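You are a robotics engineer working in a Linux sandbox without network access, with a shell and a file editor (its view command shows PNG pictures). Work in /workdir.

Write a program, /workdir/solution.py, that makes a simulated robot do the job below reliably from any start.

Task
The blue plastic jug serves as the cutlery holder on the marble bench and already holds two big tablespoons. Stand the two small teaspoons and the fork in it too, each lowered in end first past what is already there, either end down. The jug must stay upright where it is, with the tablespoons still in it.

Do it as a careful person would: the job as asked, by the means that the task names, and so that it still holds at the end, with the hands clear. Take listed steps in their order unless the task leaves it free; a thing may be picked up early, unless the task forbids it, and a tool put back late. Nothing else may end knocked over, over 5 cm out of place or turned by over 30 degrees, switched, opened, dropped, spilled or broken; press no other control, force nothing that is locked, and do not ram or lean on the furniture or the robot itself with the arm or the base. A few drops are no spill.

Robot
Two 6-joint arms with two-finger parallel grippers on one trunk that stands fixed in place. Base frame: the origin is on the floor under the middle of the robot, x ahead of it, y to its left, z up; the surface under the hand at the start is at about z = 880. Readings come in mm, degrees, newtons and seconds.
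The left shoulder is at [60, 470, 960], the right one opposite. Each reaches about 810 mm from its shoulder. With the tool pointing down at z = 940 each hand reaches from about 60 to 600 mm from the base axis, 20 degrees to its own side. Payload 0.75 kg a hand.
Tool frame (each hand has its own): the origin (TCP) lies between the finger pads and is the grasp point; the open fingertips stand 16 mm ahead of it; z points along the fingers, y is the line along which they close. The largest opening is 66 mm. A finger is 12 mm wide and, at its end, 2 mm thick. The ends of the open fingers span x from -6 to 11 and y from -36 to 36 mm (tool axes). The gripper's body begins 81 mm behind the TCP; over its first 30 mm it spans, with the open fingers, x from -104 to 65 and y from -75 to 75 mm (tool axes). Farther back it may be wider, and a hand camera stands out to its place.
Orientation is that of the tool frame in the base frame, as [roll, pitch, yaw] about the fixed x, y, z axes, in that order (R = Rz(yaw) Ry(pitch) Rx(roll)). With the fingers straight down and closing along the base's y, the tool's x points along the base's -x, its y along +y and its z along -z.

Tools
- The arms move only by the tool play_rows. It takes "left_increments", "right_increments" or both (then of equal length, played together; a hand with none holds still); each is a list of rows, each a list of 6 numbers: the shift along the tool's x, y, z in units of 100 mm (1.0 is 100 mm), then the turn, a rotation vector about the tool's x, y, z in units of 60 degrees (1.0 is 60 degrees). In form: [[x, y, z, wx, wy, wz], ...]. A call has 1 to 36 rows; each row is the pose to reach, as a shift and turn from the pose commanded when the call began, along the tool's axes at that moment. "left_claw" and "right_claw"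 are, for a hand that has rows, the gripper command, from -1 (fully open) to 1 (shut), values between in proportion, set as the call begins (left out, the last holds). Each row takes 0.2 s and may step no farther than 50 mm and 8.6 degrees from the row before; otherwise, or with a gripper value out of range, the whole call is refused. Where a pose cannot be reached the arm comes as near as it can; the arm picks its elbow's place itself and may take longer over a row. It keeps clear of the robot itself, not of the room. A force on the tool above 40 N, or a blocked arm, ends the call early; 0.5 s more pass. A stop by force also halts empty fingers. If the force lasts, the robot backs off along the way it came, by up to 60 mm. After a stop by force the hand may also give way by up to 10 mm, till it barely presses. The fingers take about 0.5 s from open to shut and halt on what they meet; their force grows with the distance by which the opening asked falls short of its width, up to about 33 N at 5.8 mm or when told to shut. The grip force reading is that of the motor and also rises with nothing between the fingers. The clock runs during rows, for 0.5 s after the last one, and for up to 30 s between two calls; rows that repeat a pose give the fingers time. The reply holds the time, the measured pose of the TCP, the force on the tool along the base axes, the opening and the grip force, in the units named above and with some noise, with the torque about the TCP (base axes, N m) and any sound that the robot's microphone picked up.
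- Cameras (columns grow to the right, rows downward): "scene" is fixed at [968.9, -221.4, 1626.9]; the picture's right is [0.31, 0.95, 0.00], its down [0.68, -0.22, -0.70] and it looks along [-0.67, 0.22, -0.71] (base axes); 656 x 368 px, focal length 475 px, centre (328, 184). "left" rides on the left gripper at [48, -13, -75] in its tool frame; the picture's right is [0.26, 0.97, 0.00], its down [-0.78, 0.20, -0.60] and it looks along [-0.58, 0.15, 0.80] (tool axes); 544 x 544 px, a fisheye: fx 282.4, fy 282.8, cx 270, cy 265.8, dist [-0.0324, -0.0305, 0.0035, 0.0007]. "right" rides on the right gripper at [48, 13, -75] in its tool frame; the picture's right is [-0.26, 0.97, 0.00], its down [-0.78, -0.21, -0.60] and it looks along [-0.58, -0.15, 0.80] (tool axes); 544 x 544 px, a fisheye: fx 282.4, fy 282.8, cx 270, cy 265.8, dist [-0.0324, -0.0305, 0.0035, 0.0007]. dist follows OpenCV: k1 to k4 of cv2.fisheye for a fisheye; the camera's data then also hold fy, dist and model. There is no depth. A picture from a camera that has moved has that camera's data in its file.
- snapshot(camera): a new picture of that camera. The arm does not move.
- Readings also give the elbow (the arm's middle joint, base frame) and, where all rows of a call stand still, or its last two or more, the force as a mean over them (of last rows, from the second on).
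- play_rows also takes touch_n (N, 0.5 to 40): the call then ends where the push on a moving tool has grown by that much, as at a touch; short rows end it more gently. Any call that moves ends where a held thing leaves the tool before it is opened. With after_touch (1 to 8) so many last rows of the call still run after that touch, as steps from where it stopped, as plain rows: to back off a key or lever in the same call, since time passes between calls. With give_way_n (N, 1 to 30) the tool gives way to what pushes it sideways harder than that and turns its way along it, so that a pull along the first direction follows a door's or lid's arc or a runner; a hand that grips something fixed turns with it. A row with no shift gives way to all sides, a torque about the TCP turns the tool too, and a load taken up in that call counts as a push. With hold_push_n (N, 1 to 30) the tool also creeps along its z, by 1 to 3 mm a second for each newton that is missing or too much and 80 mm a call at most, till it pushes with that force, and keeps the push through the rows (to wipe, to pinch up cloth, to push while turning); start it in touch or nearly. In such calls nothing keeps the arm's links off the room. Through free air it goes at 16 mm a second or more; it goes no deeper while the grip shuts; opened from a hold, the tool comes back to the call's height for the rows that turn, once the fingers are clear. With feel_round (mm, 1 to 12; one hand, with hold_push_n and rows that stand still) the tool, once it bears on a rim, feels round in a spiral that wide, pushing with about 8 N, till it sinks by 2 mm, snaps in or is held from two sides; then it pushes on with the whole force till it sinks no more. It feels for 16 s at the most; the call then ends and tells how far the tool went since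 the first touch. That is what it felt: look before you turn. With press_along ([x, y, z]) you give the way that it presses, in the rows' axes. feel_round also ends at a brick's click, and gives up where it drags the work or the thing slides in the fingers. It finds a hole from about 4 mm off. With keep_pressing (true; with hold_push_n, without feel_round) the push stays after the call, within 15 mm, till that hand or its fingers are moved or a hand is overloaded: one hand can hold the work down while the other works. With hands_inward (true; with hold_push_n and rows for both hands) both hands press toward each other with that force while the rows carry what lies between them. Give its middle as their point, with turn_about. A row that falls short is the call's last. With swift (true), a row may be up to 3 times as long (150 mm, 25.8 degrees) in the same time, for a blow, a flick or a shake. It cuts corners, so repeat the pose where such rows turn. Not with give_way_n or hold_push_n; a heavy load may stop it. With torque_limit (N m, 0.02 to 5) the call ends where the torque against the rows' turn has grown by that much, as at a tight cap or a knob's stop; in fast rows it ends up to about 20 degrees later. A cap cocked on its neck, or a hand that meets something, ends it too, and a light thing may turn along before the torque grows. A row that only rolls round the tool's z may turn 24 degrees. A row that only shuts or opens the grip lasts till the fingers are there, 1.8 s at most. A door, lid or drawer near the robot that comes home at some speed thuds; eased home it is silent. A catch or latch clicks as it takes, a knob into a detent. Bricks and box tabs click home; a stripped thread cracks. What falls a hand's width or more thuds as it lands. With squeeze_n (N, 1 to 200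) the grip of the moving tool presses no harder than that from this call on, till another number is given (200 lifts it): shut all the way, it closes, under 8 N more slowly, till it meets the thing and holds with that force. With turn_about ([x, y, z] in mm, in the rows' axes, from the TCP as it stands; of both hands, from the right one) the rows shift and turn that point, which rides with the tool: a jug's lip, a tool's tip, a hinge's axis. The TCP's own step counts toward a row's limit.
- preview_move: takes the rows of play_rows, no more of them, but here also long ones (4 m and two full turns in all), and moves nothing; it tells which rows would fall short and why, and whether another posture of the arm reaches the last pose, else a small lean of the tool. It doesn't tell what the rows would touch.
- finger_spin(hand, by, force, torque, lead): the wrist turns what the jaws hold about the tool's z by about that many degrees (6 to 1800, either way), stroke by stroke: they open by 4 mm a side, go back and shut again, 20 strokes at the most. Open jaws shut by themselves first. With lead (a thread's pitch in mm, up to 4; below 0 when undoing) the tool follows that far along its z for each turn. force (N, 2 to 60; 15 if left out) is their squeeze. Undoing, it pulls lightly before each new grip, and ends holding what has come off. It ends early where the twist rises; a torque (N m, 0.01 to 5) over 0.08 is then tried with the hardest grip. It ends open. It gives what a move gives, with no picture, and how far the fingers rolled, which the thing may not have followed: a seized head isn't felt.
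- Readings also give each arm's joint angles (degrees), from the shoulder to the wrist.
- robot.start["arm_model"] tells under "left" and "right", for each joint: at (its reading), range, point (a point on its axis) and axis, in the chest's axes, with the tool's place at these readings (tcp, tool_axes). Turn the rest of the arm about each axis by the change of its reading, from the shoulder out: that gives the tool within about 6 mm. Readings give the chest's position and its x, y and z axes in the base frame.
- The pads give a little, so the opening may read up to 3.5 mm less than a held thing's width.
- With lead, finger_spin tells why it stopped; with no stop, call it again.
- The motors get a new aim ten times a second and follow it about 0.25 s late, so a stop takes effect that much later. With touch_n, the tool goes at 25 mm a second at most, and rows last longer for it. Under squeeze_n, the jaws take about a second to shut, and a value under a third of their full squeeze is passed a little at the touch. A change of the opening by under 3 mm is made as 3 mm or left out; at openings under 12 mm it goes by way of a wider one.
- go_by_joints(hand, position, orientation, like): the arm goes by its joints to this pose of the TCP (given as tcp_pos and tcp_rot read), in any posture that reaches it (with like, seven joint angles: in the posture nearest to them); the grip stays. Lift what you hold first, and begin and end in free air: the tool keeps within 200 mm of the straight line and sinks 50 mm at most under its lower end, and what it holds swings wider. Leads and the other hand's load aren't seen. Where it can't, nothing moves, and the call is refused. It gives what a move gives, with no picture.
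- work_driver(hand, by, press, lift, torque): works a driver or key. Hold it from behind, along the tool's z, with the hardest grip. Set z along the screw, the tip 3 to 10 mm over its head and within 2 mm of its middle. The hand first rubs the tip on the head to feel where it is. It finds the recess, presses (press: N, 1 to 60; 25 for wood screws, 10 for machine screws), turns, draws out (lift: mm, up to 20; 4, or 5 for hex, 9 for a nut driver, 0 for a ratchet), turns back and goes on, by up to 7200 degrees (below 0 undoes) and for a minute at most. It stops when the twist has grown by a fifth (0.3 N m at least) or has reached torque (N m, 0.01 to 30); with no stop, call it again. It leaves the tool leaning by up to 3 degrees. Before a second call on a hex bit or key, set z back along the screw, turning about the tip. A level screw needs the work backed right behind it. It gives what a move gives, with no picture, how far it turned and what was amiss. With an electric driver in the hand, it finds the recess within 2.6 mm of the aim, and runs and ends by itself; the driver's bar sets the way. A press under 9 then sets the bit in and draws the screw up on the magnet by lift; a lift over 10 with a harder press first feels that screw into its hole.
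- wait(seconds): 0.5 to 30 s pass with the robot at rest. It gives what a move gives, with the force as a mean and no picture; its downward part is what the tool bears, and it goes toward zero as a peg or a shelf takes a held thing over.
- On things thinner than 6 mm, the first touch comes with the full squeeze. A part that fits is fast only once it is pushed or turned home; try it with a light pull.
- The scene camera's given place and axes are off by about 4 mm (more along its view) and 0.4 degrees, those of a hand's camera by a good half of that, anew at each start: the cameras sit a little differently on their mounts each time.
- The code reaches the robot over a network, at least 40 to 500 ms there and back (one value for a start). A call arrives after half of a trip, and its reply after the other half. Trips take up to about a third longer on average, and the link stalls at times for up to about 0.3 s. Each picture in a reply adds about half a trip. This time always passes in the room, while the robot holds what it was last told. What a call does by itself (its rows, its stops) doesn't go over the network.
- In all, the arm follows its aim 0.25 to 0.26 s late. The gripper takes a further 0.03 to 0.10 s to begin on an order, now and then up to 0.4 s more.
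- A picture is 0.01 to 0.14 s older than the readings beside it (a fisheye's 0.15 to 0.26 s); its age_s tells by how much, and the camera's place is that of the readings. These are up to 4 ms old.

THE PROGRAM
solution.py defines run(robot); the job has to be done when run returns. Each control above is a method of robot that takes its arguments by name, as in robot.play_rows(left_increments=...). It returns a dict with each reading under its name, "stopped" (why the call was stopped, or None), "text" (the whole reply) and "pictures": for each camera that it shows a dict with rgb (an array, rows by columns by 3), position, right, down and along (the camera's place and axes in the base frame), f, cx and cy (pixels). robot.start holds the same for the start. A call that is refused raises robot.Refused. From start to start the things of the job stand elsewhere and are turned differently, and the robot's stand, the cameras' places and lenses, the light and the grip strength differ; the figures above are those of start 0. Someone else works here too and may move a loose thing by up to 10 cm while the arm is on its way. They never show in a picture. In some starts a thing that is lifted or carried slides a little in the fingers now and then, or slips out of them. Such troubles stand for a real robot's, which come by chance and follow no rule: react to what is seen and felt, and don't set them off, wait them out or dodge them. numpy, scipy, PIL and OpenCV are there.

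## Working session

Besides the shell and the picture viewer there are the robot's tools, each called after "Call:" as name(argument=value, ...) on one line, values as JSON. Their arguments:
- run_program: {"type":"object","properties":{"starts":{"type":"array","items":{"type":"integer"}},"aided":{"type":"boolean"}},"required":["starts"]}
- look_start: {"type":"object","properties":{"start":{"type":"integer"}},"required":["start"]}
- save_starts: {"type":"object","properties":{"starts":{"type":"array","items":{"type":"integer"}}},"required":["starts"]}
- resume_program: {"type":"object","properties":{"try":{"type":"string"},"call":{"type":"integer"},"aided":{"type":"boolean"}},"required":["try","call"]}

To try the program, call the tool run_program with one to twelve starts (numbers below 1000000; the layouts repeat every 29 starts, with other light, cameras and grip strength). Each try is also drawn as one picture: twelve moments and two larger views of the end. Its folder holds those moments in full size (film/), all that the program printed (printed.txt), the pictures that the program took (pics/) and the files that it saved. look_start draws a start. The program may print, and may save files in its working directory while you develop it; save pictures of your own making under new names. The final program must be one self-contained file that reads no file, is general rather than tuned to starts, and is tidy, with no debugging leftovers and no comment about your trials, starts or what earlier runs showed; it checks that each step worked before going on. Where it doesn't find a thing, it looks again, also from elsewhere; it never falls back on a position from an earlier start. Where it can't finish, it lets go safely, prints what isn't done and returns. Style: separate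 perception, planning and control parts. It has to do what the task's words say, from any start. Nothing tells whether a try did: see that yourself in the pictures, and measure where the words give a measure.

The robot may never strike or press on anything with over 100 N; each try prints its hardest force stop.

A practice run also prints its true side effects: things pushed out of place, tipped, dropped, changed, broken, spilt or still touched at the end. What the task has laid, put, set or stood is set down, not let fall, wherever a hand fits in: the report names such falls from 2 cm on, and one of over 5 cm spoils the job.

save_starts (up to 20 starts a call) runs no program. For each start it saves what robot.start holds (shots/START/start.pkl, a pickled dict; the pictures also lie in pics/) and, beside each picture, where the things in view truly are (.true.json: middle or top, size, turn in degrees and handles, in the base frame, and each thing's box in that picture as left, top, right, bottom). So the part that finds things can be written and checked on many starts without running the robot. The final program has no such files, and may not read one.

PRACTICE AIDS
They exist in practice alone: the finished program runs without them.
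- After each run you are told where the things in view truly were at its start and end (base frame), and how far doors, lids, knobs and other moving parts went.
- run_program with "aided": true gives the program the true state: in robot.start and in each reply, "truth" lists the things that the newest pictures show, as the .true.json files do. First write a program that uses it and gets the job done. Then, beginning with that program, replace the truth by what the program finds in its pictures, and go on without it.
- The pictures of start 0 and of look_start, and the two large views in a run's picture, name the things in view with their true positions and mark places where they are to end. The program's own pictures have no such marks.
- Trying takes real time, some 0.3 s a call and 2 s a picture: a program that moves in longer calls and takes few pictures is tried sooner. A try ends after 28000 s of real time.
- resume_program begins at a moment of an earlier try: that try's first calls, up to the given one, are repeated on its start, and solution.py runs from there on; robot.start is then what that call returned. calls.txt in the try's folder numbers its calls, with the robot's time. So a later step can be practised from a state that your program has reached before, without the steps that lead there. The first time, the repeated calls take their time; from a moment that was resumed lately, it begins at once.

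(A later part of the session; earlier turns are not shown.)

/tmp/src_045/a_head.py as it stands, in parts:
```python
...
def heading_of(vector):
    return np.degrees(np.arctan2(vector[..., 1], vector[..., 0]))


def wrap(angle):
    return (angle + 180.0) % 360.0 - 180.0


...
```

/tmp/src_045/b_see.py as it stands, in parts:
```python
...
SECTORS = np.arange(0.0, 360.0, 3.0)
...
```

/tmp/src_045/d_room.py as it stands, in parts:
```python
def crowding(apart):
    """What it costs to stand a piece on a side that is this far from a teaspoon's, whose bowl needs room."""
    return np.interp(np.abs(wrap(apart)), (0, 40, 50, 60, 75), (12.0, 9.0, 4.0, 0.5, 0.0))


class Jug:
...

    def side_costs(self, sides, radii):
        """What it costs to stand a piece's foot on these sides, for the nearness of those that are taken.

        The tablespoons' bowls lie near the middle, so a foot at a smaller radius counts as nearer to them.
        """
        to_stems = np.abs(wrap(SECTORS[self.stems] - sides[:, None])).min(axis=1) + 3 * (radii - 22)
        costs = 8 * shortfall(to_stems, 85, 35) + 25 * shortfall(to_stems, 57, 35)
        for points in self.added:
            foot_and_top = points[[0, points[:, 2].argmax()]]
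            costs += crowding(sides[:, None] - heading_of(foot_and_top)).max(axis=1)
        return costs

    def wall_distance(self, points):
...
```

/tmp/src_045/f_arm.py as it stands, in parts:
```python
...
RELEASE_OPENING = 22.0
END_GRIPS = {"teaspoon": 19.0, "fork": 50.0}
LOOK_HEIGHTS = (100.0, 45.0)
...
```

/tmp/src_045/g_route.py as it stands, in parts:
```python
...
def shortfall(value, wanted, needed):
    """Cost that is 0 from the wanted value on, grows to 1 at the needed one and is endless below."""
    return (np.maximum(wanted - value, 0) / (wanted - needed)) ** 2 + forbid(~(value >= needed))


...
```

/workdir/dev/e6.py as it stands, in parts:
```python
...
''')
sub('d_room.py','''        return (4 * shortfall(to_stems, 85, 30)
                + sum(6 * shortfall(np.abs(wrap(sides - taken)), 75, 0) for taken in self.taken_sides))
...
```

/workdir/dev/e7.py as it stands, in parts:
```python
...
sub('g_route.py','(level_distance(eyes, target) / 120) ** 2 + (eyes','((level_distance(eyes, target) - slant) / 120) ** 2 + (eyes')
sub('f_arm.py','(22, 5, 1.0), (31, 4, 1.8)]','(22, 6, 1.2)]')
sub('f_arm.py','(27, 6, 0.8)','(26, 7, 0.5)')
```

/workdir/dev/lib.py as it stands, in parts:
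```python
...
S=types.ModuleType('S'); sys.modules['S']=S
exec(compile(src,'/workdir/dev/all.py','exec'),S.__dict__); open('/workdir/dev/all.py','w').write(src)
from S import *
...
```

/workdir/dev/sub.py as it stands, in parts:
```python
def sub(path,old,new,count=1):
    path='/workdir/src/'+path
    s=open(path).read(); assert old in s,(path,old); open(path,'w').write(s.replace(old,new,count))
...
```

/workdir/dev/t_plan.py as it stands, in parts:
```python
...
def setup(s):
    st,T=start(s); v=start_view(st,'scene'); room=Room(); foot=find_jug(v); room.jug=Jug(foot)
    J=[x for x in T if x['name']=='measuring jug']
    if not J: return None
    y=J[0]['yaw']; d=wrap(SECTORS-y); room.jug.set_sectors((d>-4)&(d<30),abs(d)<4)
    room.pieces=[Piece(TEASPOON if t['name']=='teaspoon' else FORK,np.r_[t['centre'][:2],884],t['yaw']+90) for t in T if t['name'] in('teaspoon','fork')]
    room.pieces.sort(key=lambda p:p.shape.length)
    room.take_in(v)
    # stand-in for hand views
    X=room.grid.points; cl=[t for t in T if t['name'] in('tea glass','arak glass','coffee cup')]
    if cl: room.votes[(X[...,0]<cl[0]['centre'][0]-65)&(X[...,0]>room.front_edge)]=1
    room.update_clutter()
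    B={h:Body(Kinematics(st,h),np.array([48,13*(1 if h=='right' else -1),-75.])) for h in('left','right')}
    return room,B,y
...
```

```bash
cd /workdir; python3 - <<'E'
import sys; sys.path.insert(0,'/workdir/dev')
from sub import sub
sub('f_arm.py','"fork": 50.0}','"fork": 42.0}')
sub('d_room.py','''        to_stems = np.abs(wrap(SECTORS[self.stems] - sides[:, None])).min(axis=1) + 3 * (radii - 22)
        costs = 8 * shortfall(to_stems, 85, 35) + 25 * shortfall(to_stems, 57, 35)
        for points in self.added:
            foot_and_top = points[[0, points[:, 2].argmax()]]
            costs += crowding(sides[:, None] - heading_of(foot_and_top)).max(axis=1)
        return costs
''','''        apart = np.abs(wrap(SECTORS - sides[:, None]))
        to_stems = apart[:, self.stems].min(axis=1) + 3 * (radii - 22)
        others = self.occupied & ~maximum_filter1d(self.stems, 9, mode="wrap")
        as_seen = crowding(apart[:, others].min(axis=1, initial=170.0) + 6)
        as_stood = sum(crowding(sides[:, None] - heading_of(points[[0, points[:, 2].argmax()]])).max(axis=1)
                       for points in self.added)
        return 8 * shortfall(to_stems, 85, 35) + 25 * shortfall(to_stems, 57, 35) + np.maximum(as_seen, as_stood)
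''')
E
sed -i 's/room.jug.set_sectors((d>-4)&(d<30),abs(d)<4)/room.jug.set_sectors((d>-4)\&(d<30),abs(d)<4); room.jug.occupied=room.jug.stems.copy()/' dev/t_plan.py; dev/build.sh dev/dbg.py; cat dev/lib.py | head -20; cat dev/t_occ5.py
```

```text
1921 solution.py
import glob,pickle,json,sys,time,os
os.environ['OMP_NUM_THREADS']='1'
src=''.join(open(f).read() for f in sorted(glob.glob('/workdir/src/[a-y]_*.py')))
import types
S=types.ModuleType('S'); sys.modules['S']=S
exec(compile(src,'/workdir/dev/all.py','exec'),S.__dict__); open('/workdir/dev/all.py','w').write(src)
from S import *
from mont import mont
np.set_printoptions(suppress=True,precision=1,linewidth=220)
cv2.setNumThreads(1)
def start(s):
    st=pickle.load(open(f'/workdir/shots/{s}/start.pkl','rb')); T={}
    for c in('scene','left','right'):
        for x in json.load(open(f'/workdir/shots/{s}/pics/000_{c}.true.json'))['things']: T[x['name']+str(x.get('centre'))]=x
    return st,list(T.values())
def pose_of(r,h): return Pose(np.array(r[h+'_tcp_pos'],float),Rotation.from_euler('xyz',r[h+'_tcp_rot'],degrees=True).as_matrix())
def start_view(st,c): return View(st['pictures'][c]) if c=='scene' else View(st['pictures'][c],pose_of(st,c),66)
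from lib import *
import re
from scipy.ndimage import label
def groups(m):
    if m.all() or not m.any(): return []
    k=np.argmin(m); lab,n=label(np.roll(m,-k)); s=np.roll(SECTORS,-k)
    return [f'{s[lab==i][0]:.0f}-{s[lab==i][-1]:.0f}' for i in range(1,n+1)]
def looks(runs):
  for d in sorted(sum((glob.glob(f'/workdir/runs/{a}*') for a in runs),[])):
    log=pickle.load(open(d+'/log.pkl','rb')); L=open(d+'/trace.txt').read().split('\n')
    for i,l in enumerate(L):
        m=re.search(r'fit_rim #(\d+) \(array\(\[([^\]]*)\]',l)
        if m and 'in jug' in ''.join(L[i+1:i+3]):
            e=log[int(m[1])]; v=View(e['pic'],Pose(*e['pose']),e['width']); rim=fit_rim(v,np.array(eval(m[2])),30)
            T=[k.split('in jug ')[1] for k in L[i+1:i+8] if 'in jug' in k]
            if rim: yield d[14:],int(m[1]),v,rim,T,e
if __name__=='__main__':
  for d,i,v,rim,T,e in looks(sys.argv[1:]):
    T=[t for t in T if 'table' not in t]
    if any(int(re.search(r'z(\d+)',t)[1])<942 for t in T) or os.environ.get('ALL'):
        print(d,i,'occ',groups(occupied_sectors(v,rim)),'stem',groups(stem_sectors(v,rim)),[t[0]+' '.join(t.split()[1:4]).replace('side','s') for t in T])
```

```bash
cd /workdir/dev; ALL=1 timeout 550 python3 t_occ5.py 042 045 | cut -c1-220
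```

```text
042_start174 1 occ ['261-273', '282-297'] stem ['264-291'] []
042_start174 17 occ ['186-204', '258-270', '285-300'] stem ['261-267', '279-294'] ['tr2 s180 z926']
042_start174 38 occ ['186-204', '258-270', '282-297', '330-348'] stem ['261-267', '276-291'] ['tr36 s341 z945', 'tr4 s153 z926']
042_start174 57 occ ['192-210', '258-273', '285-297', '354-21'] stem ['264-270', '279-288', '354-9'] ['tr31 s356 z940', 'tr13 s153 z928', 'fr33 s11 z980']
042_start175 1 occ ['243-261'] stem ['234-249'] []
042_start175 18 occ ['36-54', '222-234', '240-258'] stem ['228-252'] ['tr37 s38 z945']
042_start175 37 occ ['78-90', '219-231', '237-255', '327-342'] stem ['225-249'] ['tr33 s67 z943', 'tr38 s333 z945']
042_start175 52 occ ['6-21', '183-201', '222-225', '234-252', '258-264'] stem ['6-18', '225-249'] ['tr15 s148 z931', 'tr27 s278 z940', 'fr46 s9 z979']
042_start178 1 occ ['240-252', '258-276'] stem ['246-273'] []
042_start178 20 occ ['42-57', '114-123', '246-252', '261-276'] stem ['249-273'] ['tr34 s47 z945']
042_start178 43 occ ['123-138', '261-276', '333-351'] stem ['249-255', '261-273'] ['tr38 s346 z945', 'tr26 s111 z940']
042_start178 65 occ ['99-120', '237-249', '267-282', '330-348'] stem ['102-114', '237-249', '264-276'] ['tr37 s346 z945', 'tr34 s97 z941', 'fr37 s117 z979']
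042_start185 1 occ ['246-273'] stem ['243-270'] []
042_start185 20 occ ['255-273', '330-348'] stem ['240-267'] ['tr38 s342 z945']
042_start185 39 occ ['84-93', '234-243', '255-279'] stem ['237-243', '249-267'] ['tr36 s82 z944', 'tr28 s297 z940']
042_start185 58 occ ['6-18', '84-93', '237-243', '252-276'] stem ['240-267'] ['tr36 s82 z944', 'tr30 s287 z942', 'fr45 s10 z979']
042_start187 1 occ ['246-282'] stem ['249-276'] []
042_start187 20 occ ['246-255', '267-282', '354-12'] stem ['249-276'] ['tr36 s3 z945']
042_start187 35 occ ['48-66', '267-282', '0-18'] stem ['252-276'] ['tr37 s8 z945', 'tr33 s57 z945']
042_start187 54 occ ['102-117', '126-141', '255-273', '336-351'] stem ['249-267', '336-348'] ['tr22 s69 z936', 'tr29 s121 z942', 'fr37 s346 z975']
042_start188 1 occ ['174-204'] stem ['177-201'] []
042_start188 16 occ ['195-210', '264-282'] stem ['183-204'] ['tr38 s273 z945']
042_start188 35 occ ['84-99', '177-201', '258-276'] stem ['180-201', '264-270'] ['tr37 s273 z945', 'tr36 s93 z945']
042_start188 54 occ ['18-33', '81-99', '177-201', '261-276'] stem ['21-33', '177-201'] ['tr38 s273 z945', 'tr36 s93 z945', 'fr44 s27 z979']
042_start197 1 occ ['90-99', '117-150'] stem ['120-144'] []
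042_start197 20 occ ['114-147', '186-189', '264-282'] stem ['117-144'] ['tr35 s268 z945']
042_start197 38 occ ['108-123', '135-153', '234-246', '354-9'] stem ['114-123', '132-147'] ['tr30 s247 z943', 'tr35 s0 z945']
042_start197 57 occ ['45-60', '108-117', '129-147', '228-246', '279-282', '348-6'] stem ['45-60', '114-120', '138-147', '231-237'] ['tr31 s249 z943', 'tr35 s2 z945', 'fr45 s51 z979']
042_start199 1 occ ['171-180', '189-207'] stem ['177-198'] []
042_start199 16 occ ['12-30', '171-177', '189-207'] stem ['177-195'] ['tr33 s14 z944']
042_start199 42 occ ['21-36', '180-198', '282-300'] stem ['174-189'] ['tr32 s24 z943', 'tr39 s288 z946']
042_start199 61 occ ['24-36', '57-75', '168-192', '279-291'] stem ['60-75', '171-192'] ['tr32 s24 z943', 'tr39 s289 z945', 'fr43 s66 z978']
045_start100 1 occ ['252-282'] stem ['249-279'] []
045_start100 20 occ ['126-141', '252-270'] stem ['243-264'] ['tr16 s79 z932']
045_start100 35 occ ['54-72', '159-180', '255-270'] stem ['246-264'] ['tr3 s180 z927', 'tr34 s63 z945']
045_start100 50 occ ['132-150', '177-204', '255-273'] stem ['192-204', '246-267'] ['tr8 s247 z927', 'tr25 s119 z940', 'fr31 s189 z969']
045_start101 1 occ ['174-180', '186-204'] stem ['177-201'] []
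045_start101 15 occ ['198-216', '348-6'] stem ['180-180', '195-207'] ['tr36 s358 z945']
045_start101 35 occ ['66-84', '162-177', '189-207', '345-0'] stem ['168-174', '189-204'] ['tr36 s358 z945', 'tr37 s76 z945']
045_start101 55 occ ['66-84', '162-192', '279-294', '345-0'] stem ['165-171', '177-192', '282-288'] ['tr36 s358 z945', 'tr37 s76 z945', 'fr46 s290 z978']
045_start107 1 occ ['21-36'] stem ['12-36'] []
045_start107 16 occ ['12-18', '24-39', '210-225'] stem ['12-36'] ['tr35 s219 z945']
045_start107 31 occ ['12-36', '207-225', '276-294'] stem ['12-36'] ['tr37 s286 z945', 'tr35 s219 z945']
045_start107 50 occ ['21-30', '141-156', '210-228', '354-9'] stem ['3-12', '18-30', '144-156'] ['tr27 s345 z941', 'tr34 s220 z945', 'fr46 s153 z979']
045_start174 1 occ ['261-273', '282-297'] stem ['264-291'] []
045_start174 16 occ ['162-183', '261-273', '291-303'] stem ['162-174', '267-273', '288-297'] ['tr10 s119 z928']
045_start174 35 occ ['165-186', '267-285', '339-357'] stem ['264-282'] ['tr36 s350 z945', 'tr11 s128 z928']
045_start174 54 occ ['93-111', '165-183', '270-288', '342-0'] stem ['99-111', '267-285'] ['tr36 s350 z945', 'tr11 s128 z928', 'fr44 s107 z978']
045_start175 1 occ ['225-231', '243-261'] stem ['237-249'] []
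045_start175 22 occ ['243-261', '0-18'] stem ['237-252'] ['tr38 s7 z946']
045_start175 38 occ ['240-258', '297-315', '0-18'] stem ['234-252'] ['tr39 s305 z946', 'tr38 s7 z946']
045_start175 53 occ ['87-99', '108-120', '240-267'] stem ['96-108', '234-255'] ['tr33 s273 z942', 'tr30 s66 z941', 'fr46 s103 z979']
045_start185 1 occ ['237-273'] stem ['243-270'] []
045_start185 20 occ ['60-78', '237-246', '255-270'] stem ['237-264'] ['tr37 s66 z945']
045_start185 39 occ ['60-75', '240-267', '327-342'] stem ['237-264'] ['tr37 s338 z945', 'tr37 s66 z945']
045_start185 58 occ ['60-75', '120-135', '240-246', '252-270', '327-345'] stem ['123-132', '240-267'] ['tr37 s338 z945', 'tr37 s66 z945', 'fr47 s126 z979']
045_start197 1 occ ['90-99', '120-150'] stem ['120-144'] []
045_start197 20 occ ['75-87', '114-147', '261-279'] stem ['69-87', '114-138'] ['tr36 s265 z945']
045_start197 39 occ ['105-117', '126-144', '261-279', '333-351'] stem ['111-120', '126-141'] ['tr36 s265 z945', 'tr35 s338 z945']
045_start197 57 occ ['33-48', '120-138', '231-237', '258-276', '330-348'] stem ['36-48', '108-141'] ['tr36 s265 z945', 'tr35 s338 z945', 'fr44 s39 z979']
```

```bash
cd /workdir/dev; (timeout 570 python3 t_plan.py 0 3 > /tmp/pa.txt 2>&1 & timeout 570 python3 t_plan.py 11 14 > /tmp/pb.txt 2>&1; wait); cat /tmp/pa.txt /tmp/pb.txt
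```

```text
 0 e287 | t l37 c9.1/9.1 s  98 r21+4 w16 f98 g2 E49 | t l48 c17.8/17.8 s 158 r21+6D w16 f158 g1 E41 | f r37 c4.4/4.4 s -71 r26+0 w16 f-82B g10 E45 1s
 1 e356 | t l48 c8.8/8.7 s 167 r21+6D w16 f167 g5 E46 | t R(l8.9) l48 c5.5/5.5 s 107 r21+8 w16 f107 g5 E51 | f l43 c2.0/1.8 s-123 r26+0 w0 f-123B g12 E55 2s
 2 e269 | t R(l10.2) l48 c7.0/7.0 s -90 r21+8 w16 f-90 g-1 E45 | t R(l11.2) l48 c7.2/7.2 s-160 r21+6D w16 f-160 g5 E60 | f R(r5.4) r37 c2.2/2.2 s 141 r26+0 w0 f130B g10 E61 7s
11 e296 | t R(l11.8) l48 c7.8/7.8 s 178 r21+6D w16 f178 g5 E47 | t R(l8.8) l48 c5.4/5.4 s 108 r21+8 w16 f108 g4 E64 | f R(r8.0) l37 c2.1/2.0 s-123 r26+0 w0 f-112B g10 E87 5s
12 e341 | t l48 c6.0/6.0 s  98 r21+8 w16 f98 g8 E49 | t l48 c5.7/5.7 s -82 r21+8 w16 f-82 g4 E43 | f r37 c3.6/3.6 s-119 r26+0 w16 f-142B g10 E53 2s
13 e293 | t l48 c6.0/5.2 s 105 r21+4 w16 f105 g4 E65 | t l48 c8.1/8.1 s 175 r21+6D w16 f175 g5 E48 | f r37 c5.6/4.8 s -72 r26+0 w16 f-95B g10 E50 3s
```

```bash
cd /workdir; python3 - <<'E'
import sys; sys.path.insert(0,'/workdir/dev')
from sub import sub
sub('d_room.py','''        apart = np.abs(wrap(SECTORS - sides[:, None]))
        to_stems = apart[:, self.stems].min(axis=1) + 3 * (radii - 22)
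        others = self.occupied & ~maximum_filter1d(self.stems, 9, mode="wrap")
        as_seen = crowding(apart[:, others].min(axis=1, initial=170.0) + 6)
        as_stood = sum(crowding(sides[:, None] - heading_of(points[[0, points[:, 2].argmax()]])).max(axis=1)
                       for points in self.added)
        return 8 * shortfall(to_stems, 85, 35) + 25 * shortfall(to_stems, 57, 35) + np.maximum(as_seen, as_stood)
''','''        to_stems = np.abs(wrap(SECTORS[self.stems] - sides[:, None])).min(axis=1) + 3 * (radii - 22)
        return (8 * shortfall(to_stems, 85, 35) + 25 * shortfall(to_stems, 57, 35)
                + sum(crowding(sides[:, None] - taken).max(axis=1, initial=0.0) for taken in self.taken_sides()))
''')
sub('d_room.py','''    def side_costs(self, sides, radii):''','''    def taken_sides(self):
        """The sides of each added piece's foot and top; if a top has slid away, also those seen to be occupied."""
        taken = [heading_of(points[[0, points[:, 2].argmax()]]) for points in self.added]
        if not all(self.occupied[np.abs(wrap(SECTORS - top)) < 12].any() for _, top in taken):
            taken.append(SECTORS[self.occupied & ~maximum_filter1d(self.stems, 9, mode="wrap")])
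        return taken

    def side_costs(self, sides, radii):''')
E
dev/build.sh dev/dbg.py; cd dev; timeout 570 python3 t_plan.py 0 3; grep -n "fork\|tabs\|steps\|touch_down\|grip" /workdir/runs/045_start175/trace.txt | tail -22 | cut -c1-260
```

```text
1924 solution.py
 0 e287 | t l37 c9.1/9.1 s  98 r21+4 w16 f98 g2 E49 | t l48 c17.8/17.8 s 158 r21+6D w16 f158 g1 E41 | f r37 c4.4/4.4 s -71 r26+0 w16 f-82B g10 E45 1s
 1 e356 | t l48 c8.8/8.7 s 167 r21+6D w16 f167 g5 E46 | t R(l8.9) l48 c5.5/5.5 s 107 r21+8 w16 f107 g5 E51 | f l43 c2.0/1.8 s-123 r26+0 w0 f-123B g12 E55 2s
 2 e269 | t R(l10.2) l48 c7.0/7.0 s -90 r21+8 w16 f-90 g-1 E45 | t R(l11.2) l48 c7.2/7.2 s-160 r21+6D w16 f-160 g5 E60 | f R(r5.4) r37 c2.2/2.2 s 141 r26+0 w0 f130B g10 E61 6s
35:[  155]   steps 0.3 1.7 -0.3 3.0 3.7 1.4 0.5 1.3 3.6 -0.4 -0.2 0.7 -0.1 | F 4 4 4 4 2 4 3 3 3 2 2 4 6 -4
37:[  159] grip left 22.0 -> 21.7 F0.1 at [533.7  86.2 996. ] [-14.2, 14.5, -5.1] q[  44.   33.   60.  -17.   58. -141.] 
40:[  159]    tabs opened #20 [('jug', [502, 73, 884]), ('tab', [490, 46, 965]), ('tab', [477, 41, 971])]
41:[  162]    tabs withdrawn #21 [('jug', [502, 73, 884]), ('tab', [490, 46, 965]), ('tab', [477, 41, 971])]
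53:[  197] touch_down err [ 1.1  2.8 -2.2] from [-0.7  1.3 13.1]
54:[  197]   steps 1.8 2.1 1.8 1.5 2.7 1.8 2.0 1.3 0.2 0.1 -0.0 | F 6 6 5 5 6 6 7 5 9 12 17 12
55:[  199] grip left 0.0 -> 9.9 F31.2 at [383.4 376.2 902.5] [-0.8, 2.4, 8.7] q[ -11.    9.  128.   59.   66. -124.] 
65:[  238] touch_down err [ 1.2 -1.1  2.5] from [ 2.9 -2.5 17.6]
66:[  238]   steps 0.2 0.9 3.7 1.8 0.5 1.6 2.7 3.5 -0.0 0.1 0.1 -0.0 | F 4 5 5 4 5 5 4 4 3 3 5 5 -4
68:[  241] grip left 22.0 -> 22.6 F0.1 at [521.1  55.2 994.1] [-18.2, 15.3, -5.7] q[ 38.  37.  52.  14.  64. 157.] 
71:[  241]    tabs opened #36 [('jug', [502, 73, 884]), ('tab', [490, 48, 964]), ('tab', [477, 41, 971])]
72:[  244]    tabs withdrawn #37 [('jug', [502, 73, 884]), ('tab', [490, 48, 964]), ('tab', [477, 41, 971])]
85:[  289] touch_down err [ 1.2 -0.3  1.1] from [ 0.6  0.9 13.2]
86:[  289]   steps 1.2 4.0 1.3 1.6 2.9 1.2 -0.0 -0.2 0.1 | F 5 6 4 5 5 5 5 6 7 3
87:[  291] grip left 0.0 -> 8.4 F31.9 at [411.9 -89.4 897.2] [-4.6, 10.7, 4.0] q[ 67.  49.  56. -46.  50.  77.] 
96:[  337] touch_down err [-0.7 -1.5 -6.3] from [ 0.5 -0.4 28.3]
97:[  337]   steps 4.1 0.4 1.7 2.5 2.2 2.8 2.6 1.2 0.8 2.1 2.7 2.2 1.0 2.9 1.3 2.1 1.4 0.5 0.1 -0.0 | F 5 4 6 7 5 6 5 5 5 6 6 5 6 6 4 6 4 6 9 10 5
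99:[  340] grip left 22.0 -> 22.0 F0.1 at [ 493.7  137.6 1022.6] [15.7, -7.2, 4.6] q[ 23.  20.  86.  55.  56. 100.] 
102:[  340]    tabs opened #51 [('tab', [489, 51, 966]), ('tab', [475, 46, 973])]
103:[  343]    tabs withdrawn #52 [('jug', [503, 79, 884]), ('tab', [492, 54, 963]), ('tab', [479, 46, 970])]
108:[  348]    in jug fork r46 side103 z979 [884.0, 1073.0] tilt102
112:[  348] PRINT A fork stands in the jug.
```

Call:
run_program(starts=[175], aided=true)

```text
start 175: the program ran to its end; ended at 378 s after 246 calls; force stops 0; side effects: none; picture: runs/046_start175/film.png
truly, at the start (base frame, mm): teaspoon middle [385.0, 326.0, 883.0], turned -170.0 degrees; teaspoon middle [495.0, 314.0, 883.0], turned -18.0 degrees; fork middle [448.0, -110.0, 884.0], turned -108.0 degrees; tablespoon middle [474.0, 43.0, 971.0], turned -146.0 degrees; measuring jug middle [484.0, 56.0, 945.0], turned -137.0 degrees; tablespoon middle [490.0, 46.0, 964.0], turned 145.0 degrees; tea glass middle [631.0, 0.0, 924.0], turned 90.0 degrees; coffee cup middle [631.0, 180.0, 906.0], turned 90.0 degrees; arak glass middle [631.0, 80.0, 921.0], turned 90.0 degrees; dough ball middle [720.0, 325.0, 909.0], turned 90.0 degrees; dough ball middle [720.0, 400.0, 909.0], turned 90.0 degrees; clay dish middle [651.0, -138.0, 899.0], turned 90.0 degrees; dough board middle [720.0, 400.0, 886.0], turned -90.0 degrees; dough ball middle [720.0, 475.0, 909.0], turned 90.0 degrees
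truly, at the end (base frame, mm): teaspoon middle [525.0, 101.0, 944.0], turned 89.0 degrees; jug top [502.0, 73.0, 884.0], turned -137.0 degrees; teaspoon middle [531.0, 50.0, 945.0], turned 58.0 degrees; fork middle [481.0, 111.0, 977.0], turned 38.0 degrees
truly, parts that move: left bowl cupboard door turns from 0 (shut) to 100 (open) degrees: 0 at the start, 0 to 0 on the way, 0 at the end
A teaspoon stands in the jug.
A teaspoon stands in the jug.
A fork stands in the jug.
All three are in the jug.
```

```bash
cd /workdir; python3 dev/t_lean.py 046; python3 dev/t_tb.py 046;  grep -n "fork\|tabs\|steps\|touch_down\|grip\|pivot" /workdir/runs/046_start175/trace.txt | tail -12 | cut -c1-260
```

```text
046_start175 t r21+4 s30>30 p2 dt3 z7 c(r37 s29) -> t(r36 s51 z944)
     t r21+8 s330>330 p2 dt2 z0  -> t(r36 s51 z944) t(r36 s323 z945)
     f r26+0B s130>130 p0 dt5 z0 c(r41 s118) -> t(r36 s51 z944) t(r37 s322 z945) f(r43 s119 z977)
046 175 L 1 r21 s 163 c 9.5 m 0 | r21 s 103 c 4.4 m 4 | r26 s -97 c 2.3 m 6 | tot 5
74:[  264]    tabs withdrawn #37 [('jug', [502, 73, 884]), ('tab', [490, 50, 964]), ('tab', [475, 42, 971])]
87:[  314] touch_down err [ 0.3 -0.8 -0.2] from [ 0.8  0.5 13.9]
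88:[  314]   steps 4.2 1.9 0.3 2.3 1.9 2.6 0.5 -0.0 0.4 -0.0 | F 6 6 3 4 4 4 2 3 7 11 3
89:[  316] grip left 0.0 -> 8.7 F32.2 at [402.7 -89.  897.5] [0.2, 0.4, 5.6] q[ 67.  50.  51. -38.  55.  69.] 
93:[  333] find_pivot #45 0 
98:[  359] touch_down err [ 0.9  1.4 -1.7] from [-0.6  0.4 26.3]
99:[  359]   steps 1.3 2.2 1.8 2.2 1.9 1.9 2.8 1.6 1.9 2.0 1.6 2.6 2.2 2.0 0.1 -0.2 0.1 | F 7 7 6 7 7 6 6 6 6 5 6 7 6 6 7 9 8 3
101:[  362] grip left 22.0 -> 21.7 F0.1 at [ 467.9  131.  1025.7] [12.8, -8.6, -1.5] q[ 34.   7. 106.  50.  20. 126.] 
104:[  362]    tabs opened #51 [('jug', [502, 73, 884]), ('tab', [475, 43, 971]), ('tab', [495, 46, 964])]
105:[  366]    tabs withdrawn #52 [('jug', [502, 73, 884]), ('tab', [475, 43, 971]), ('tab', [495, 46, 964])]
110:[  371]    in jug fork r43 side119 z977 [884.0, 1070.0] tilt106
114:[  371] PRINT A fork stands in the jug.
```

Call:
run_program(starts=[107,100,174,185,187,141], aided=true)

```text
start 107: the program ran to its end; ended at 347 s after 239 calls; force stops 0; side effects: none; picture: runs/047_start107/film.png
truly, at the start (base frame, mm): teaspoon middle [294.0, 424.0, 883.0], turned 153.0 degrees; jug top [391.0, 79.0, 884.0], turned 15.0 degrees; teaspoon middle [311.0, 231.0, 883.0], turned -118.0 degrees; fork middle [321.0, -65.0, 884.0], turned 77.0 degrees; pomegranate half middle [573.0, -465.0, 916.0], turned 90.0 degrees; lemon half middle [573.0, -370.0, 911.0], turned 90.0 degrees; fruit board middle [620.0, -370.0, 888.0], turned -90.0 degrees; orange half middle [573.0, -275.0, 915.0], turned 90.0 degrees; pomegranate half middle [667.0, -465.0, 916.0], turned 90.0 degrees; lemon half middle [667.0, -370.0, 911.0], turned 90.0 degrees; drinking glass middle [690.0, -584.0, 933.0], turned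 90.0 degrees; orange half middle [667.0, -275.0, 915.0], turned 90.0 degrees; top table linen drawer middle [583.0, -586.0, 754.0], slid to 0.0 (shut 0.0, open 580.0); soup bowl middle [620.0, -720.0, 911.0], turned 90.0 degrees; dough ball middle [620.0, 450.0, 909.0], turned 90.0 degrees; dough ball middle [620.0, 525.0, 909.0], turned 90.0 degrees
truly, at the end (base frame, mm): teaspoon middle [402.0, 45.0, 945.0], turned 24.0 degrees; jug top [391.0, 79.0, 884.0], turned 15.0 degrees; teaspoon middle [363.0, 56.0, 945.0], turned -39.0 degrees; fork middle [350.0, 102.0, 979.0], turned 71.0 degrees; pomegranate half middle [573.0, -465.0, 916.0], turned 90.0 degrees; lemon half middle [573.0, -370.0, 911.0], turned 90.0 degrees; dough ball middle [620.0, 525.0, 909.0], turned 90.0 degrees; dough ball middle [620.0, 375.0, 909.0], turned 90.0 degrees; dough board middle [620.0, 450.0, 886.0], turned -90.0 degrees; orange half middle [573.0, -275.0, 915.0], turned 90.0 degrees; garlic clove middle [551.0, 697.0, 886.0], turned 154.0 degrees; fruit board middle [620.0, -370.0, 888.0], turned -90.0 degrees; coffee cup middle [564.0, 230.0, 906.0], turned 90.0 degrees
truly, parts that move: top table linen drawer slides from 0 (shut) to 580 (open) mm: 0 at the start, 0 to 0 on the way, 0 at the end
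A teaspoon stands in the jug.
A teaspoon stands in the jug.
A fork stands in the jug.
All three are in the jug.

start 100: the program ran to its end; ended at 529 s after 286 calls; force stops 0; side effects: none; picture: runs/047_start100/film.png
truly, at the start (base frame, mm): teaspoon middle [319.0, 316.0, 883.0], turned -16.0 degrees; teaspoon middle [374.0, 206.0, 883.0], turned -100.0 degrees; fork middle [384.0, -261.0, 884.0], turned -67.0 degrees; measuring jug middle [433.0, 73.0, 945.0], turned -105.0 degrees; tablespoon middle [444.0, 67.0, 964.0], turned 177.0 degrees; tablespoon middle [432.0, 57.0, 971.0], turned -114.0 degrees; coffee cup middle [640.0, 183.0, 906.0], turned 90.0 degrees; arak glass middle [640.0, 83.0, 921.0], turned 90.0 degrees; dough ball middle [670.0, 275.0, 909.0], turned 90.0 degrees; dough ball middle [670.0, 350.0, 909.0], turned 90.0 degrees; tea glass middle [640.0, 3.0, 924.0], turned 90.0 degrees; dough board middle [670.0, 350.0, 886.0], turned -90.0 degrees; dough ball middle [670.0, 425.0, 909.0], turned 90.0 degrees; clay dish middle [660.0, -135.0, 899.0], turned 90.0 degrees
truly, at the end (base frame, mm): teaspoon middle [453.0, 129.0, 941.0], turned 120.0 degrees; jug top [438.0, 104.0, 884.0], turned -99.0 degrees; teaspoon middle [407.0, 88.0, 945.0], turned -25.0 degrees; fork middle [408.0, 141.0, 979.0], turned 34.0 degrees; dough cloth middle [419.0, 742.0, 883.0], its own corners [[328.0, 821.0, 881.0], [328.0, 814.0, 883.0], [333.0, 814.0, 884.0], [339.0, 818.0, 886.0]], 27% lying open; lemon half middle [623.0, -470.0, 911.0], turned 90.0 degrees; pomegranate half middle [623.0, -565.0, 916.0], turned 90.0 degrees; orange half middle [623.0, -375.0, 915.0], turned 90.0 degrees
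truly, parts that move: left bowl cupboard door turns from 0 (shut) to 100 (open) degrees: 0 at the start, 0 to 0 on the way, 0 at the end
A teaspoon stands in the jug.
A teaspoon stands in the jug.
A fork stands in the jug.
All three are in the jug.

start 174: the program ran to its end; ended at 317 s after 206 calls; force stops 0; side effects: spoon was pushed out of place; picture: runs/047_start174/film.png
truly, at the start (base frame, mm): teaspoon middle [385.0, 223.0, 883.0], turned -17.0 degrees; teaspoon middle [501.0, 239.0, 883.0], turned -164.0 degrees; fork middle [479.0, -293.0, 884.0], turned -13.0 degrees; measuring jug middle [530.0, 74.0, 945.0], turned -88.0 degrees; tablespoon middle [533.0, 58.0, 971.0], turned -98.0 degrees; tablespoon middle [542.0, 72.0, 964.0], turned -167.0 degrees; coffee cup middle [680.0, 180.0, 906.0], turned 90.0 degrees; arak glass middle [680.0, 80.0, 921.0], turned 90.0 degrees; dough ball middle [670.0, 325.0, 909.0], turned 90.0 degrees; tea glass middle [680.0, 0.0, 924.0], turned 90.0 degrees
truly, at the end (base frame, mm): teaspoon middle [542.0, 138.0, 945.0], turned 67.0 degrees; jug top [521.0, 105.0, 884.0], turned -95.0 degrees; teaspoon middle [547.0, 124.0, 943.0], turned 70.0 degrees; fork middle [480.0, 92.0, 977.0], turned 128.0 degrees; pomegranate half middle [623.0, -515.0, 916.0], turned 90.0 degrees; lemon half middle [623.0, -420.0, 911.0], turned 90.0 degrees; dough cloth middle [419.0, 792.0, 883.0], its own corners [[328.0, 871.0, 881.0], [328.0, 864.0, 883.0], [333.0, 864.0, 884.0], [339.0, 868.0, 886.0]], 27% lying open; orange half middle [623.0, -325.0, 915.0], turned 90.0 degrees
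truly, parts that move: dough press ram slides from 0 (shut) to 86 (open) mm: -0 at the start, -0 to -0 on the way, -0 at the end
A teaspoon stands in the jug.
A teaspoon stands in the jug.
A fork stands in the jug.
All three are in the jug.

start 185: the program ran to its end; ended at 495 s after 335 calls; force stops 0; side effects: none; picture: runs/047_start185/film.png
truly, at the start (base frame, mm): teaspoon middle [312.0, 170.0, 883.0], turned -1.0 degrees; teaspoon middle [526.0, 313.0, 883.0], turned 49.0 degrees; fork middle [524.0, -221.0, 884.0], turned -1.0 degrees; measuring jug middle [445.0, 59.0, 945.0], turned -118.0 degrees; tablespoon middle [440.0, 43.0, 971.0], turned -128.0 degrees; tablespoon middle [455.0, 50.0, 964.0], turned 163.0 degrees; coffee cup middle [610.0, 180.0, 906.0], turned 90.0 degrees; arak glass middle [610.0, 80.0, 921.0], turned 90.0 degrees; tea glass middle [610.0, 0.0, 924.0], turned 90.0 degrees; dough ball middle [670.0, 325.0, 909.0], turned 90.0 degrees; clay dish middle [630.0, -138.0, 899.0], turned 90.0 degrees; dough ball middle [670.0, 400.0, 909.0], turned 90.0 degrees; dough board middle [670.0, 400.0, 886.0], turned -90.0 degrees; dough ball middle [670.0, 475.0, 909.0], turned 90.0 degrees
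truly, at the end (base frame, mm): teaspoon middle [477.0, 119.0, 945.0], turned 135.0 degrees; fork middle [431.0, 122.0, 978.0], turned 31.0 degrees; pomegranate half middle [623.0, -515.0, 916.0], turned 90.0 degrees; lemon half middle [623.0, -420.0, 911.0], turned 90.0 degrees; dough cloth middle [418.0, 792.0, 883.0], its own corners [[328.0, 871.0, 881.0], [328.0, 864.0, 883.0], [333.0, 865.0, 884.0], [339.0, 868.0, 886.0]], 27% lying open
truly, parts that move: left bowl cupboard door turns from 0 (shut) to 100 (open) degrees: 0 at the start, 0 to 0 on the way, 0 at the end
A teaspoon stands in the jug.
A teaspoon stands in the jug.
A fork stands in the jug.
All three are in the jug.

start 187: the program ran to its end; ended at 355 s after 232 calls; force stops 0; side effects: none; picture: runs/047_start187/film.png
truly, at the start (base frame, mm): teaspoon middle [319.0, 316.0, 883.0], turned -16.0 degrees; teaspoon middle [374.0, 206.0, 883.0], turned -100.0 degrees; fork middle [384.0, -261.0, 884.0], turned -67.0 degrees; measuring jug middle [433.0, 73.0, 945.0], turned -105.0 degrees; tablespoon middle [444.0, 67.0, 964.0], turned 177.0 degrees; tablespoon middle [432.0, 57.0, 971.0], turned -114.0 degrees; coffee cup middle [640.0, 183.0, 906.0], turned 90.0 degrees; arak glass middle [640.0, 83.0, 921.0], turned 90.0 degrees; dough ball middle [670.0, 275.0, 909.0], turned 90.0 degrees; dough ball middle [670.0, 350.0, 909.0], turned 90.0 degrees; tea glass middle [640.0, 3.0, 924.0], turned 90.0 degrees; dough board middle [670.0, 350.0, 886.0], turned -90.0 degrees; dough ball middle [670.0, 425.0, 909.0], turned 90.0 degrees; clay dish middle [660.0, -135.0, 899.0], turned 90.0 degrees
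truly, at the end (base frame, mm): teaspoon middle [478.0, 96.0, 946.0], turned 83.0 degrees; jug top [439.0, 97.0, 884.0], turned -105.0 degrees; teaspoon middle [460.0, 124.0, 945.0], turned 141.0 degrees; fork middle [394.0, 83.0, 979.0], turned 101.0 degrees; dough cloth middle [419.0, 742.0, 883.0], its own corners [[328.0, 821.0, 881.0], [328.0, 814.0, 883.0], [333.0, 814.0, 884.0], [339.0, 818.0, 886.0]], 27% lying open; lemon half middle [623.0, -470.0, 911.0], turned 90.0 degrees; pomegranate half middle [623.0, -565.0, 916.0], turned 90.0 degrees; orange half middle [623.0, -375.0, 915.0], turned 90.0 degrees; garlic clove middle [601.0, 597.0, 886.0], turned 154.0 degrees
truly, parts that move: left bowl cupboard door turns from 0 (shut) to 100 (open) degrees: 0 at the start, 0 to 0 on the way, 0 at the end
A teaspoon stands in the jug.
A teaspoon stands in the jug.
A fork stands in the jug.
All three are in the jug.

start 141: the program ran to its end; ended at 434 s after 281 calls; force stops 0; side effects: none; picture: runs/047_start141/film.png
truly, at the start (base frame, mm): teaspoon middle [283.0, 165.0, 883.0], turned 152.0 degrees; teaspoon middle [479.0, 147.0, 883.0], turned 88.0 degrees; fork middle [362.0, -196.0, 884.0], turned -54.0 degrees; tablespoon middle [448.0, 20.0, 971.0], turned 166.0 degrees; measuring jug middle [465.0, 22.0, 945.0], turned 175.0 degrees; tablespoon middle [461.0, 10.0, 964.0], turned 97.0 degrees; coffee cup middle [613.0, 130.0, 906.0], turned 90.0 degrees; arak glass middle [613.0, 30.0, 921.0], turned 90.0 degrees; tea glass middle [613.0, -50.0, 924.0], turned 90.0 degrees; dough ball middle [620.0, 275.0, 909.0], turned 90.0 degrees; clay dish middle [633.0, -188.0, 899.0], turned 90.0 degrees
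truly, at the end (base frame, mm): teaspoon middle [501.0, -15.0, 945.0], turned 12.0 degrees; jug top [489.0, 20.0, 884.0], turned 175.0 degrees; teaspoon middle [522.0, 28.0, 945.0], turned 80.0 degrees; fork middle [498.0, 61.0, 976.0], turned -8.0 degrees; lemon half middle [573.0, -470.0, 911.0], turned 90.0 degrees; pomegranate half middle [573.0, -565.0, 916.0], turned 90.0 degrees; orange half middle [573.0, -375.0, 915.0], turned 90.0 degrees; garlic clove middle [551.0, 597.0, 886.0], turned 154.0 degrees; dough cloth middle [369.0, 742.0, 883.0], its own corners [[278.0, 821.0, 881.0], [278.0, 814.0, 883.0], [283.0, 814.0, 884.0], [289.0, 818.0, 886.0]], 27% lying open; dough ball middle [620.0, 425.0, 909.0], turned 90.0 degrees; garlic clove middle [552.0, 648.0, 886.0], turned 122.0 degrees; dough ball middle [620.0, 350.0, 909.0], turned 90.0 degrees; fruit board middle [620.0, -470.0, 888.0], turned -90.0 degrees; garlic clove middle [549.0, 692.0, 886.0], turned 89.0 degrees; wooden pestle middle [623.0, 606.0, 899.0], turned -166.0 degrees; dough board middle [620.0, 350.0, 886.0], turned -90.0 degrees
A teaspoon stands in the jug.
A teaspoon stands in the jug.
A fork stands in the jug.
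All three are in the jug.
```

```bash
cd /workdir; python3 dev/t_lean.py 047; python3 dev/t_tb.py 047;  cut -c1-240 runs/047_start174/trace.txt | grep -v "find_pieces\|track_piece"
```

```text
047_start100 t r21+4 s10>10 p5 dt-4 z-1  -> t(r27 s56 z941)
     t r21+6D s200>200 p0 dt2 z-2  -> t(r29 s59 z941) t(r35 s207 z945)
     f r26+0B s140>129 p0 dt-2 z1  -> t(r29 s59 z941) t(r35 s207 z945) f(r48 s129 z979)
047_start107 t r18+0D s220>220 p0 dt3 z13  -> t(r36 s219 z945)
     t r21+8 s290>290 p7 dt-2 z0  -> t(r36 s288 z945) t(r36 s219 z945)
     f r26+0B s140>151 p9 dt-5 z0  -> t(r36 s288 z945) t(r36 s219 z945) f(r47 s151 z979)
047_start141 t r21+6D s10>10 p11 dt-3 z13 c(r31 s15) -> t(r34 s14 z945)
     t r21+8 s280>280 p5 dt2 z4 c(r34 s287) -> t(r37 s289 z945) t(r34 s14 z945)
     f r26+0B s80>80 p0 dt7 z0 c(r37 s79) -> t(r37 s289 z945) t(r34 s14 z945) f(r42 s78 z976)
047_start174 t r21+8 s0>0 p7 dt-1 z-1 c(r32 s2) -> t(r36 s2 z945)
     t r21+6D s60>60 p3 dt-1 z4 c(r35 s55) -> 
     f r26+0B s180>203 p0 dt-0 z10  -> t(r39 s58 z945) t(r32 s36 z943) f(r43 s198 z977)
047_start185 t r21+4 s60>60 p4 dt-1 z-2 c(r36 s58) -> t(r37 s61 z945)
     t r21+8 s340>340 p0 dt0 z0 c(r30 s337) -> t(r34 s320 z944) t(r38 s61 z945)
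     f r26+0B s140>129 p0 dt3 z0  -> t(r34 s320 z944) t(r38 s60 z945) f(r45 s127 z978)
047_start187 t r21+4 s0>0 p0 dt0 z0  -> t(r38 s357 z946)
     t r18+0 s60>60 p3 dt0 z0  -> t(r39 s359 z946) t(r34 s52 z945)
     f r26+0B s180>191 p0 dt-0 z0 c(r42 s191) -> t(r39 s359 z946) t(r34 s52 z945) f(r47 s197 z979)
047 100 L13 r21 s 110 c 3.7 m 3 | r21 s -60 c15.2 m12 | r26 s-131 c 3.0 m 1 | tot 13
047 107 L20 r18 s-158 c 7.2 m 0 | r21 s -88 c 4.3 m 0 | r26 s 133 c 2.1 m 0 | tot 0
047 141 L25 r21 s-170 c 9.3 m 1 | r21 s 100 c 7.7 m10 | r26 s-100 c 2.8 m 3 | tot 10
047 174 L 0 r21 s  84 c10.9 m 4 | r26 s -73 c 6.0 m48 | tot 50
047 185 L11 r21 s 175 c 7.7 m 4 | r21 s  95 c 4.9 m 7 | r26 s-116 c 2.2 m 1 | tot 9
047 187 L13 r21 s 100 c 4.3 m 2 | r18 s 160 c 5.9 m 1 | r26 s -69 c 5.1 m 1 | tot 2
[   20] fit_rim #1 (array([532.6,  99.6, 999.5]), array([  5. ,  -3. , -10.5]), array([ 0.4, -0.1,  0. ])) 
[   20] set_sectors stems [264, 270, 276, 282, 288] handle [267.] 
[   20]    in jug tablespoon r30 side296 z964 [884.0, 1045.0] tilt117
[   20]    in jug tablespoon r41 side276 z971 [880.0, 1061.0] tilt95
[   23] plan_move left c14.5 from19 lean48.0 spin0.0 roll0.0  
[   54] touch_down err [ 0.8  0.  -0.9] from [ 0.1  0.6 13.9]
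[   54]   steps 2.0 2.4 1.4 1.4 1.8 1.9 1.9 1.7 0.1 0.1 0.1 | F 7 5 5 6 7 6 5 4 7 8 10 9
[   56] grip left 0.0 -> 9.7 F33.3 at [489.3 287.6 896.4] [7.1, 2.0, 6.8] q[   6.   20.  110.   66.   50. -117.] 
[   58]    held #5 w 9.5 model [506.3 239.3 936.4] true-model [ 1.7  0.7 -0.4] dyaw2 dtilt0 [928.0, 943.0] jug []
[   65] fit_rim #6 (array([ 534.8,   95.3, 1008.6]), array([ 2.2, -4.3, -1.4]), array([-1. , -0.3,  0. ])) 
[   68]    held #7 w 9.3 model [ 549.2  125.7 1098.3] true-model [1.8 2.3 4.7] dyaw3 dtilt4 [1040.0, 1166.0] jug []
[   68] find_pivot #8 7 
[   71]   rim #9 [ 536.4  104.5 1009.8] [-2.   0.8  0. ] 11/19
[   73]   rim #10 [ 536.5  102.9 1006.9] [-1.9  0.6 -0. ] 9/19
[   75]   rim #11 [ 525.2   96.7 1007.8] [-4.   4.9 -0.1] 25/36
[   77]   rim #12 [ 527.3   97.9 1006.2] [-3.3  3.8  0.2] 34/51
[   93] touch_down err [-0.3  1.3 -0.8] from [ 5.1  0.7 21.8]
[   93]   steps 1.3 1.8 3.3 0.5 0.5 3.2 3.8 1.5 1.7 2.5 2.4 0.3 0.1 -0.1 -0.2 | F 5 6 6 4 6 5 3 4 4 4 5 4 4 6 5 -8
[   94]    held #13 w 9.3 model [563.   99.8 940.7] true-model [-2.   0.2  5.3] dyaw3 dtilt-1 [883.0, 1008.0] jug [529.0, 99.0]
[   96] grip left 22.0 -> 22.2 F0.0 at [555.8 103.8 987. ] [-16.9, 14.3, -5.1] q[  38.   36.   54.   -6.   62. -165.] 
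[   96] placed [21.  0.  4.] side 0.0 swing [ -9.9 -12.6   0. ] fs0 c10.9 drift8
[   96] set_sectors stems [264, 270, 276, 282, 288] handle [267.] 
[   96]    tabs opened #14 [('jug', [529, 99, 884]), ('tab', [538, 73, 963]), ('tab', [533, 58, 971])]
[  100]    tabs withdrawn #15 [('jug', [529, 99, 884]), ('tab', [538, 73, 963]), ('tab', [533, 58, 971])]
[  103] fit_rim #16 (array([533.3,  97.1, 998.1]), array([  0.7,  -2.6, -11.9]), array([0.7, 0.2, 0. ])) 
[  103] set_sectors stems [267, 273, 279, 285, 291] handle [267.] 
[  103]    in jug teaspoon r36 side2 z945 [883.0, 1007.0] tilt78
[  103]    in jug tablespoon r28 side289 z963 [882.0, 1044.0] tilt118
[  103]    in jug tablespoon r41 side276 z971 [880.0, 1061.0] tilt95
[  103] new_side -3.0 
[  103] PRINT A teaspoon stands in the jug.
[  144] plan_move left c15.8 from19 lean48.0 spin0.0 roll0.0  
[  169] touch_down err [ 1.2  0.9 -1.3] from [ 1.1  0.4 15.1]
[  169]   steps 1.8 3.0 1.5 1.7 1.3 1.7 2.9 1.7 0.8 -0.0 -0.0 -0.0 | F 5 6 5 5 4 4 5 6 5 8 11 13 9
[  171] grip left 0.0 -> 9.7 F33.0 at [370.  177.8 897.5] [1.2, -7.3, 9.9] q[ 59.  39.  76. -36. 100. 134.] 
[  173]    held #26 w 9.7 model [388.  222.7 921.1] true-model [-2.   0.3 -0.1] dyaw2 dtilt-2 [917.0, 925.0] jug []
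[  185] fit_rim #27 (array([ 535.5,   95.9, 1008.7]), array([ 7.9, -7.1, -1.3]), array([-1. , -0.4,  0. ])) 
[  189]    held #28 w 9.7 model [ 537.2  141.3 1101.4] true-model [-0.2  0.7 -0.4] dyaw2 dtilt1 [1038.0, 1163.0] jug []
[  189] find_pivot #29 3 
[  190]   rim #30 [ 535.2   98.9 1003.7] [-1.2  0.2 -0. ] 11/22
[  192]   rim #31 [ 531.2  101.7 1005.4] [-1.   1.4  0.1] 14/19
[  194]   rim #32 [525.2  98.2 999.9] [-1.5  3.4 -0. ] 21/28
[  196]   rim #33 [527.  100.8 999.5] [-0.8  2.5 -0.1] 34/52
[  208] touch_down err [3.3 0.5 7. ] from [ 5.   3.5 25.1]
[  208]   steps 4.5 1.3 4.1 2.5 1.2 1.6 1.3 0.8 0.5 0.3 -0.0 | F 7 6 7 7 7 7 8 5 6 12 15 -0
[  210]    held #34 w 9.7 model [547.1 128.5 951.9] true-model [-2.1 -0.5  0.1] dyaw2 dtilt-1 [888.0, 1015.0] jug [525.0, 99.0]
[  212] grip left 22.0 -> 21.5 F0.0 at [ 535.5  131.3 1001.5] [12.0, -14.1, 1.8] q[  45.   32.   61.  -30.   68. -107.] 
[  212] placed [10.5 18.2 14. ] side 60.0 swing [ -9.9 -12.6   0. ] fs60 c14.0 drift6D
[  212] set_sectors stems [267, 273, 279, 285, 291] handle [267.] 
[  212]    tabs opened #35 [('jug', [522, 101, 886]), ('tab', [523, 76, 966]), ('tab', [517, 81, 974])]
[  215]    tabs withdrawn #36 [('jug', [521, 105, 884]), ('tab', [510, 122, 962]), ('tab', [523, 79, 963])]
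[  218] fit_rim #37 (array([ 528.6,  104.2, 1001. ]), array([ 1. ,  1.2, -9. ]), array([ 0.6, -0.7,  0. ])) 
[  218] set_sectors stems [261, 267, 273] handle [267.] 
[  218] new_side 48.0 
[  218] PRINT A teaspoon stands in the jug.
[  230] plan_move right c6.0 from42 lean37.0 spin0.0 roll0.0  
[  256] touch_down err [ 1.  -0.9  0.4] from [ 0.   1.  14.1]
[  256]   steps 1.2 2.5 1.7 2.6 2.0 2.4 1.2 -0.0 0.1 -0.0 | F 7 6 7 5 7 6 6 7 10 11 8
[  258] grip right 0.0 -> 8.9 F33.9 at [ 461.9 -345.9  892.2] [0.7, -0.7, 7.5] q[   3.   14.  112.   42.   51. -101.] 
[  260]    held #41 w 8.9 model [ 473.3 -294.8  914.5] true-model [ 4.7  0.8 10.5] dyaw-0 dtilt-4 [921.0, 930.0] jug []
[  267] fit_rim #42 (array([ 524.2,  112.5, 1015.8]), array([-4.4,  8.3,  5.8]), array([-1. ,  0.2,  0. ])) 
[  270]    held #43 w 8.9 model [ 476.8   84.9 1119.3] true-model [ 12.2 -12.9  -4.3] dyaw-2 dtilt-0 [1024.0, 1205.0] jug []
[  270] find_pivot #44 0 
[  270]   rim #45 [ 516.2  114.7 1016.7] [-1.  -1.1 -0.1] 14/24
[  273]   rim #46 [ 515.2  112.1 1026.2] [ 0.3 -1.1 -0.2] 9/17
[  275]   rim #47 [ 518.3  114.2 1024.5] [ 0.3 -2.2 -0.4] 24/44
[  276]   rim #48 [ 515.1  114.1 1014.3] [-0.9  0.5 -0.6] 26/62
[  287] touch_down err [ 0.8  0.8 15. ] from [ 0.3  0.4 20.2]
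[  287]   steps -0.1 1.9 -0.3 1.4 -0.0 2.6 -0.3 -0.0 -0.0 | F 3 2 0 3 2 3 3 3 3 -3
[  288]    held #49 w 8.9 model [478.9 106.9 993.5] true-model [ 11.1 -12.9  -4.5] dyaw-2 dtilt-0 [894.0, 1085.0] jug []
[  290] grip right 22.0 -> 21.9 F0.2 at [ 458.3   90.2 1046.4] [11.5, 23.7, 0.0] q[  59.   34.   64.  -42.   25. -131.] 
[  290] placed [-26.   0.   4.] side 203.25299758035405 swing [ 12.4 -10.1   0. ] fs180 c6.0 drift0B
[  290] set_sectors stems [261, 267, 273] handle [267.] 
[  290]    tabs opened #50 [('tab', [510, 122, 962]), ('tab', [523, 79, 963])]
[  293]    tabs withdrawn #51 [('tab', [510, 122, 962]), ('tab', [523, 79, 963])]
[  310] fit_rim #52 (array([ 523.5,  103.5, 1004.5]), array([-5.1, -0.7, -5.5]), array([-0.1, -0.3,  0. ])) 
[  310] set_sectors stems [261, 267, 273] handle [267.] 
[  310]    in jug teaspoon r39 side58 z945 [882.0, 1009.0] tilt90
[  310]    in jug teaspoon r32 side36 z943 [880.0, 1006.0] tilt95
[  310]    in jug fork r43 side198 z977 [884.0, 1070.0] tilt106
[  310]    in jug tablespoon r20 side123 z962 [876.0, 1048.0] tilt90
[  310]    in jug tablespoon r26 side274 z963 [882.0, 1043.0] tilt118
[  310] new_side 195.0 
[  310] PRINT A fork stands in the jug.
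[  317] PRINT All three are in the jug.
[  317] calls 206
```

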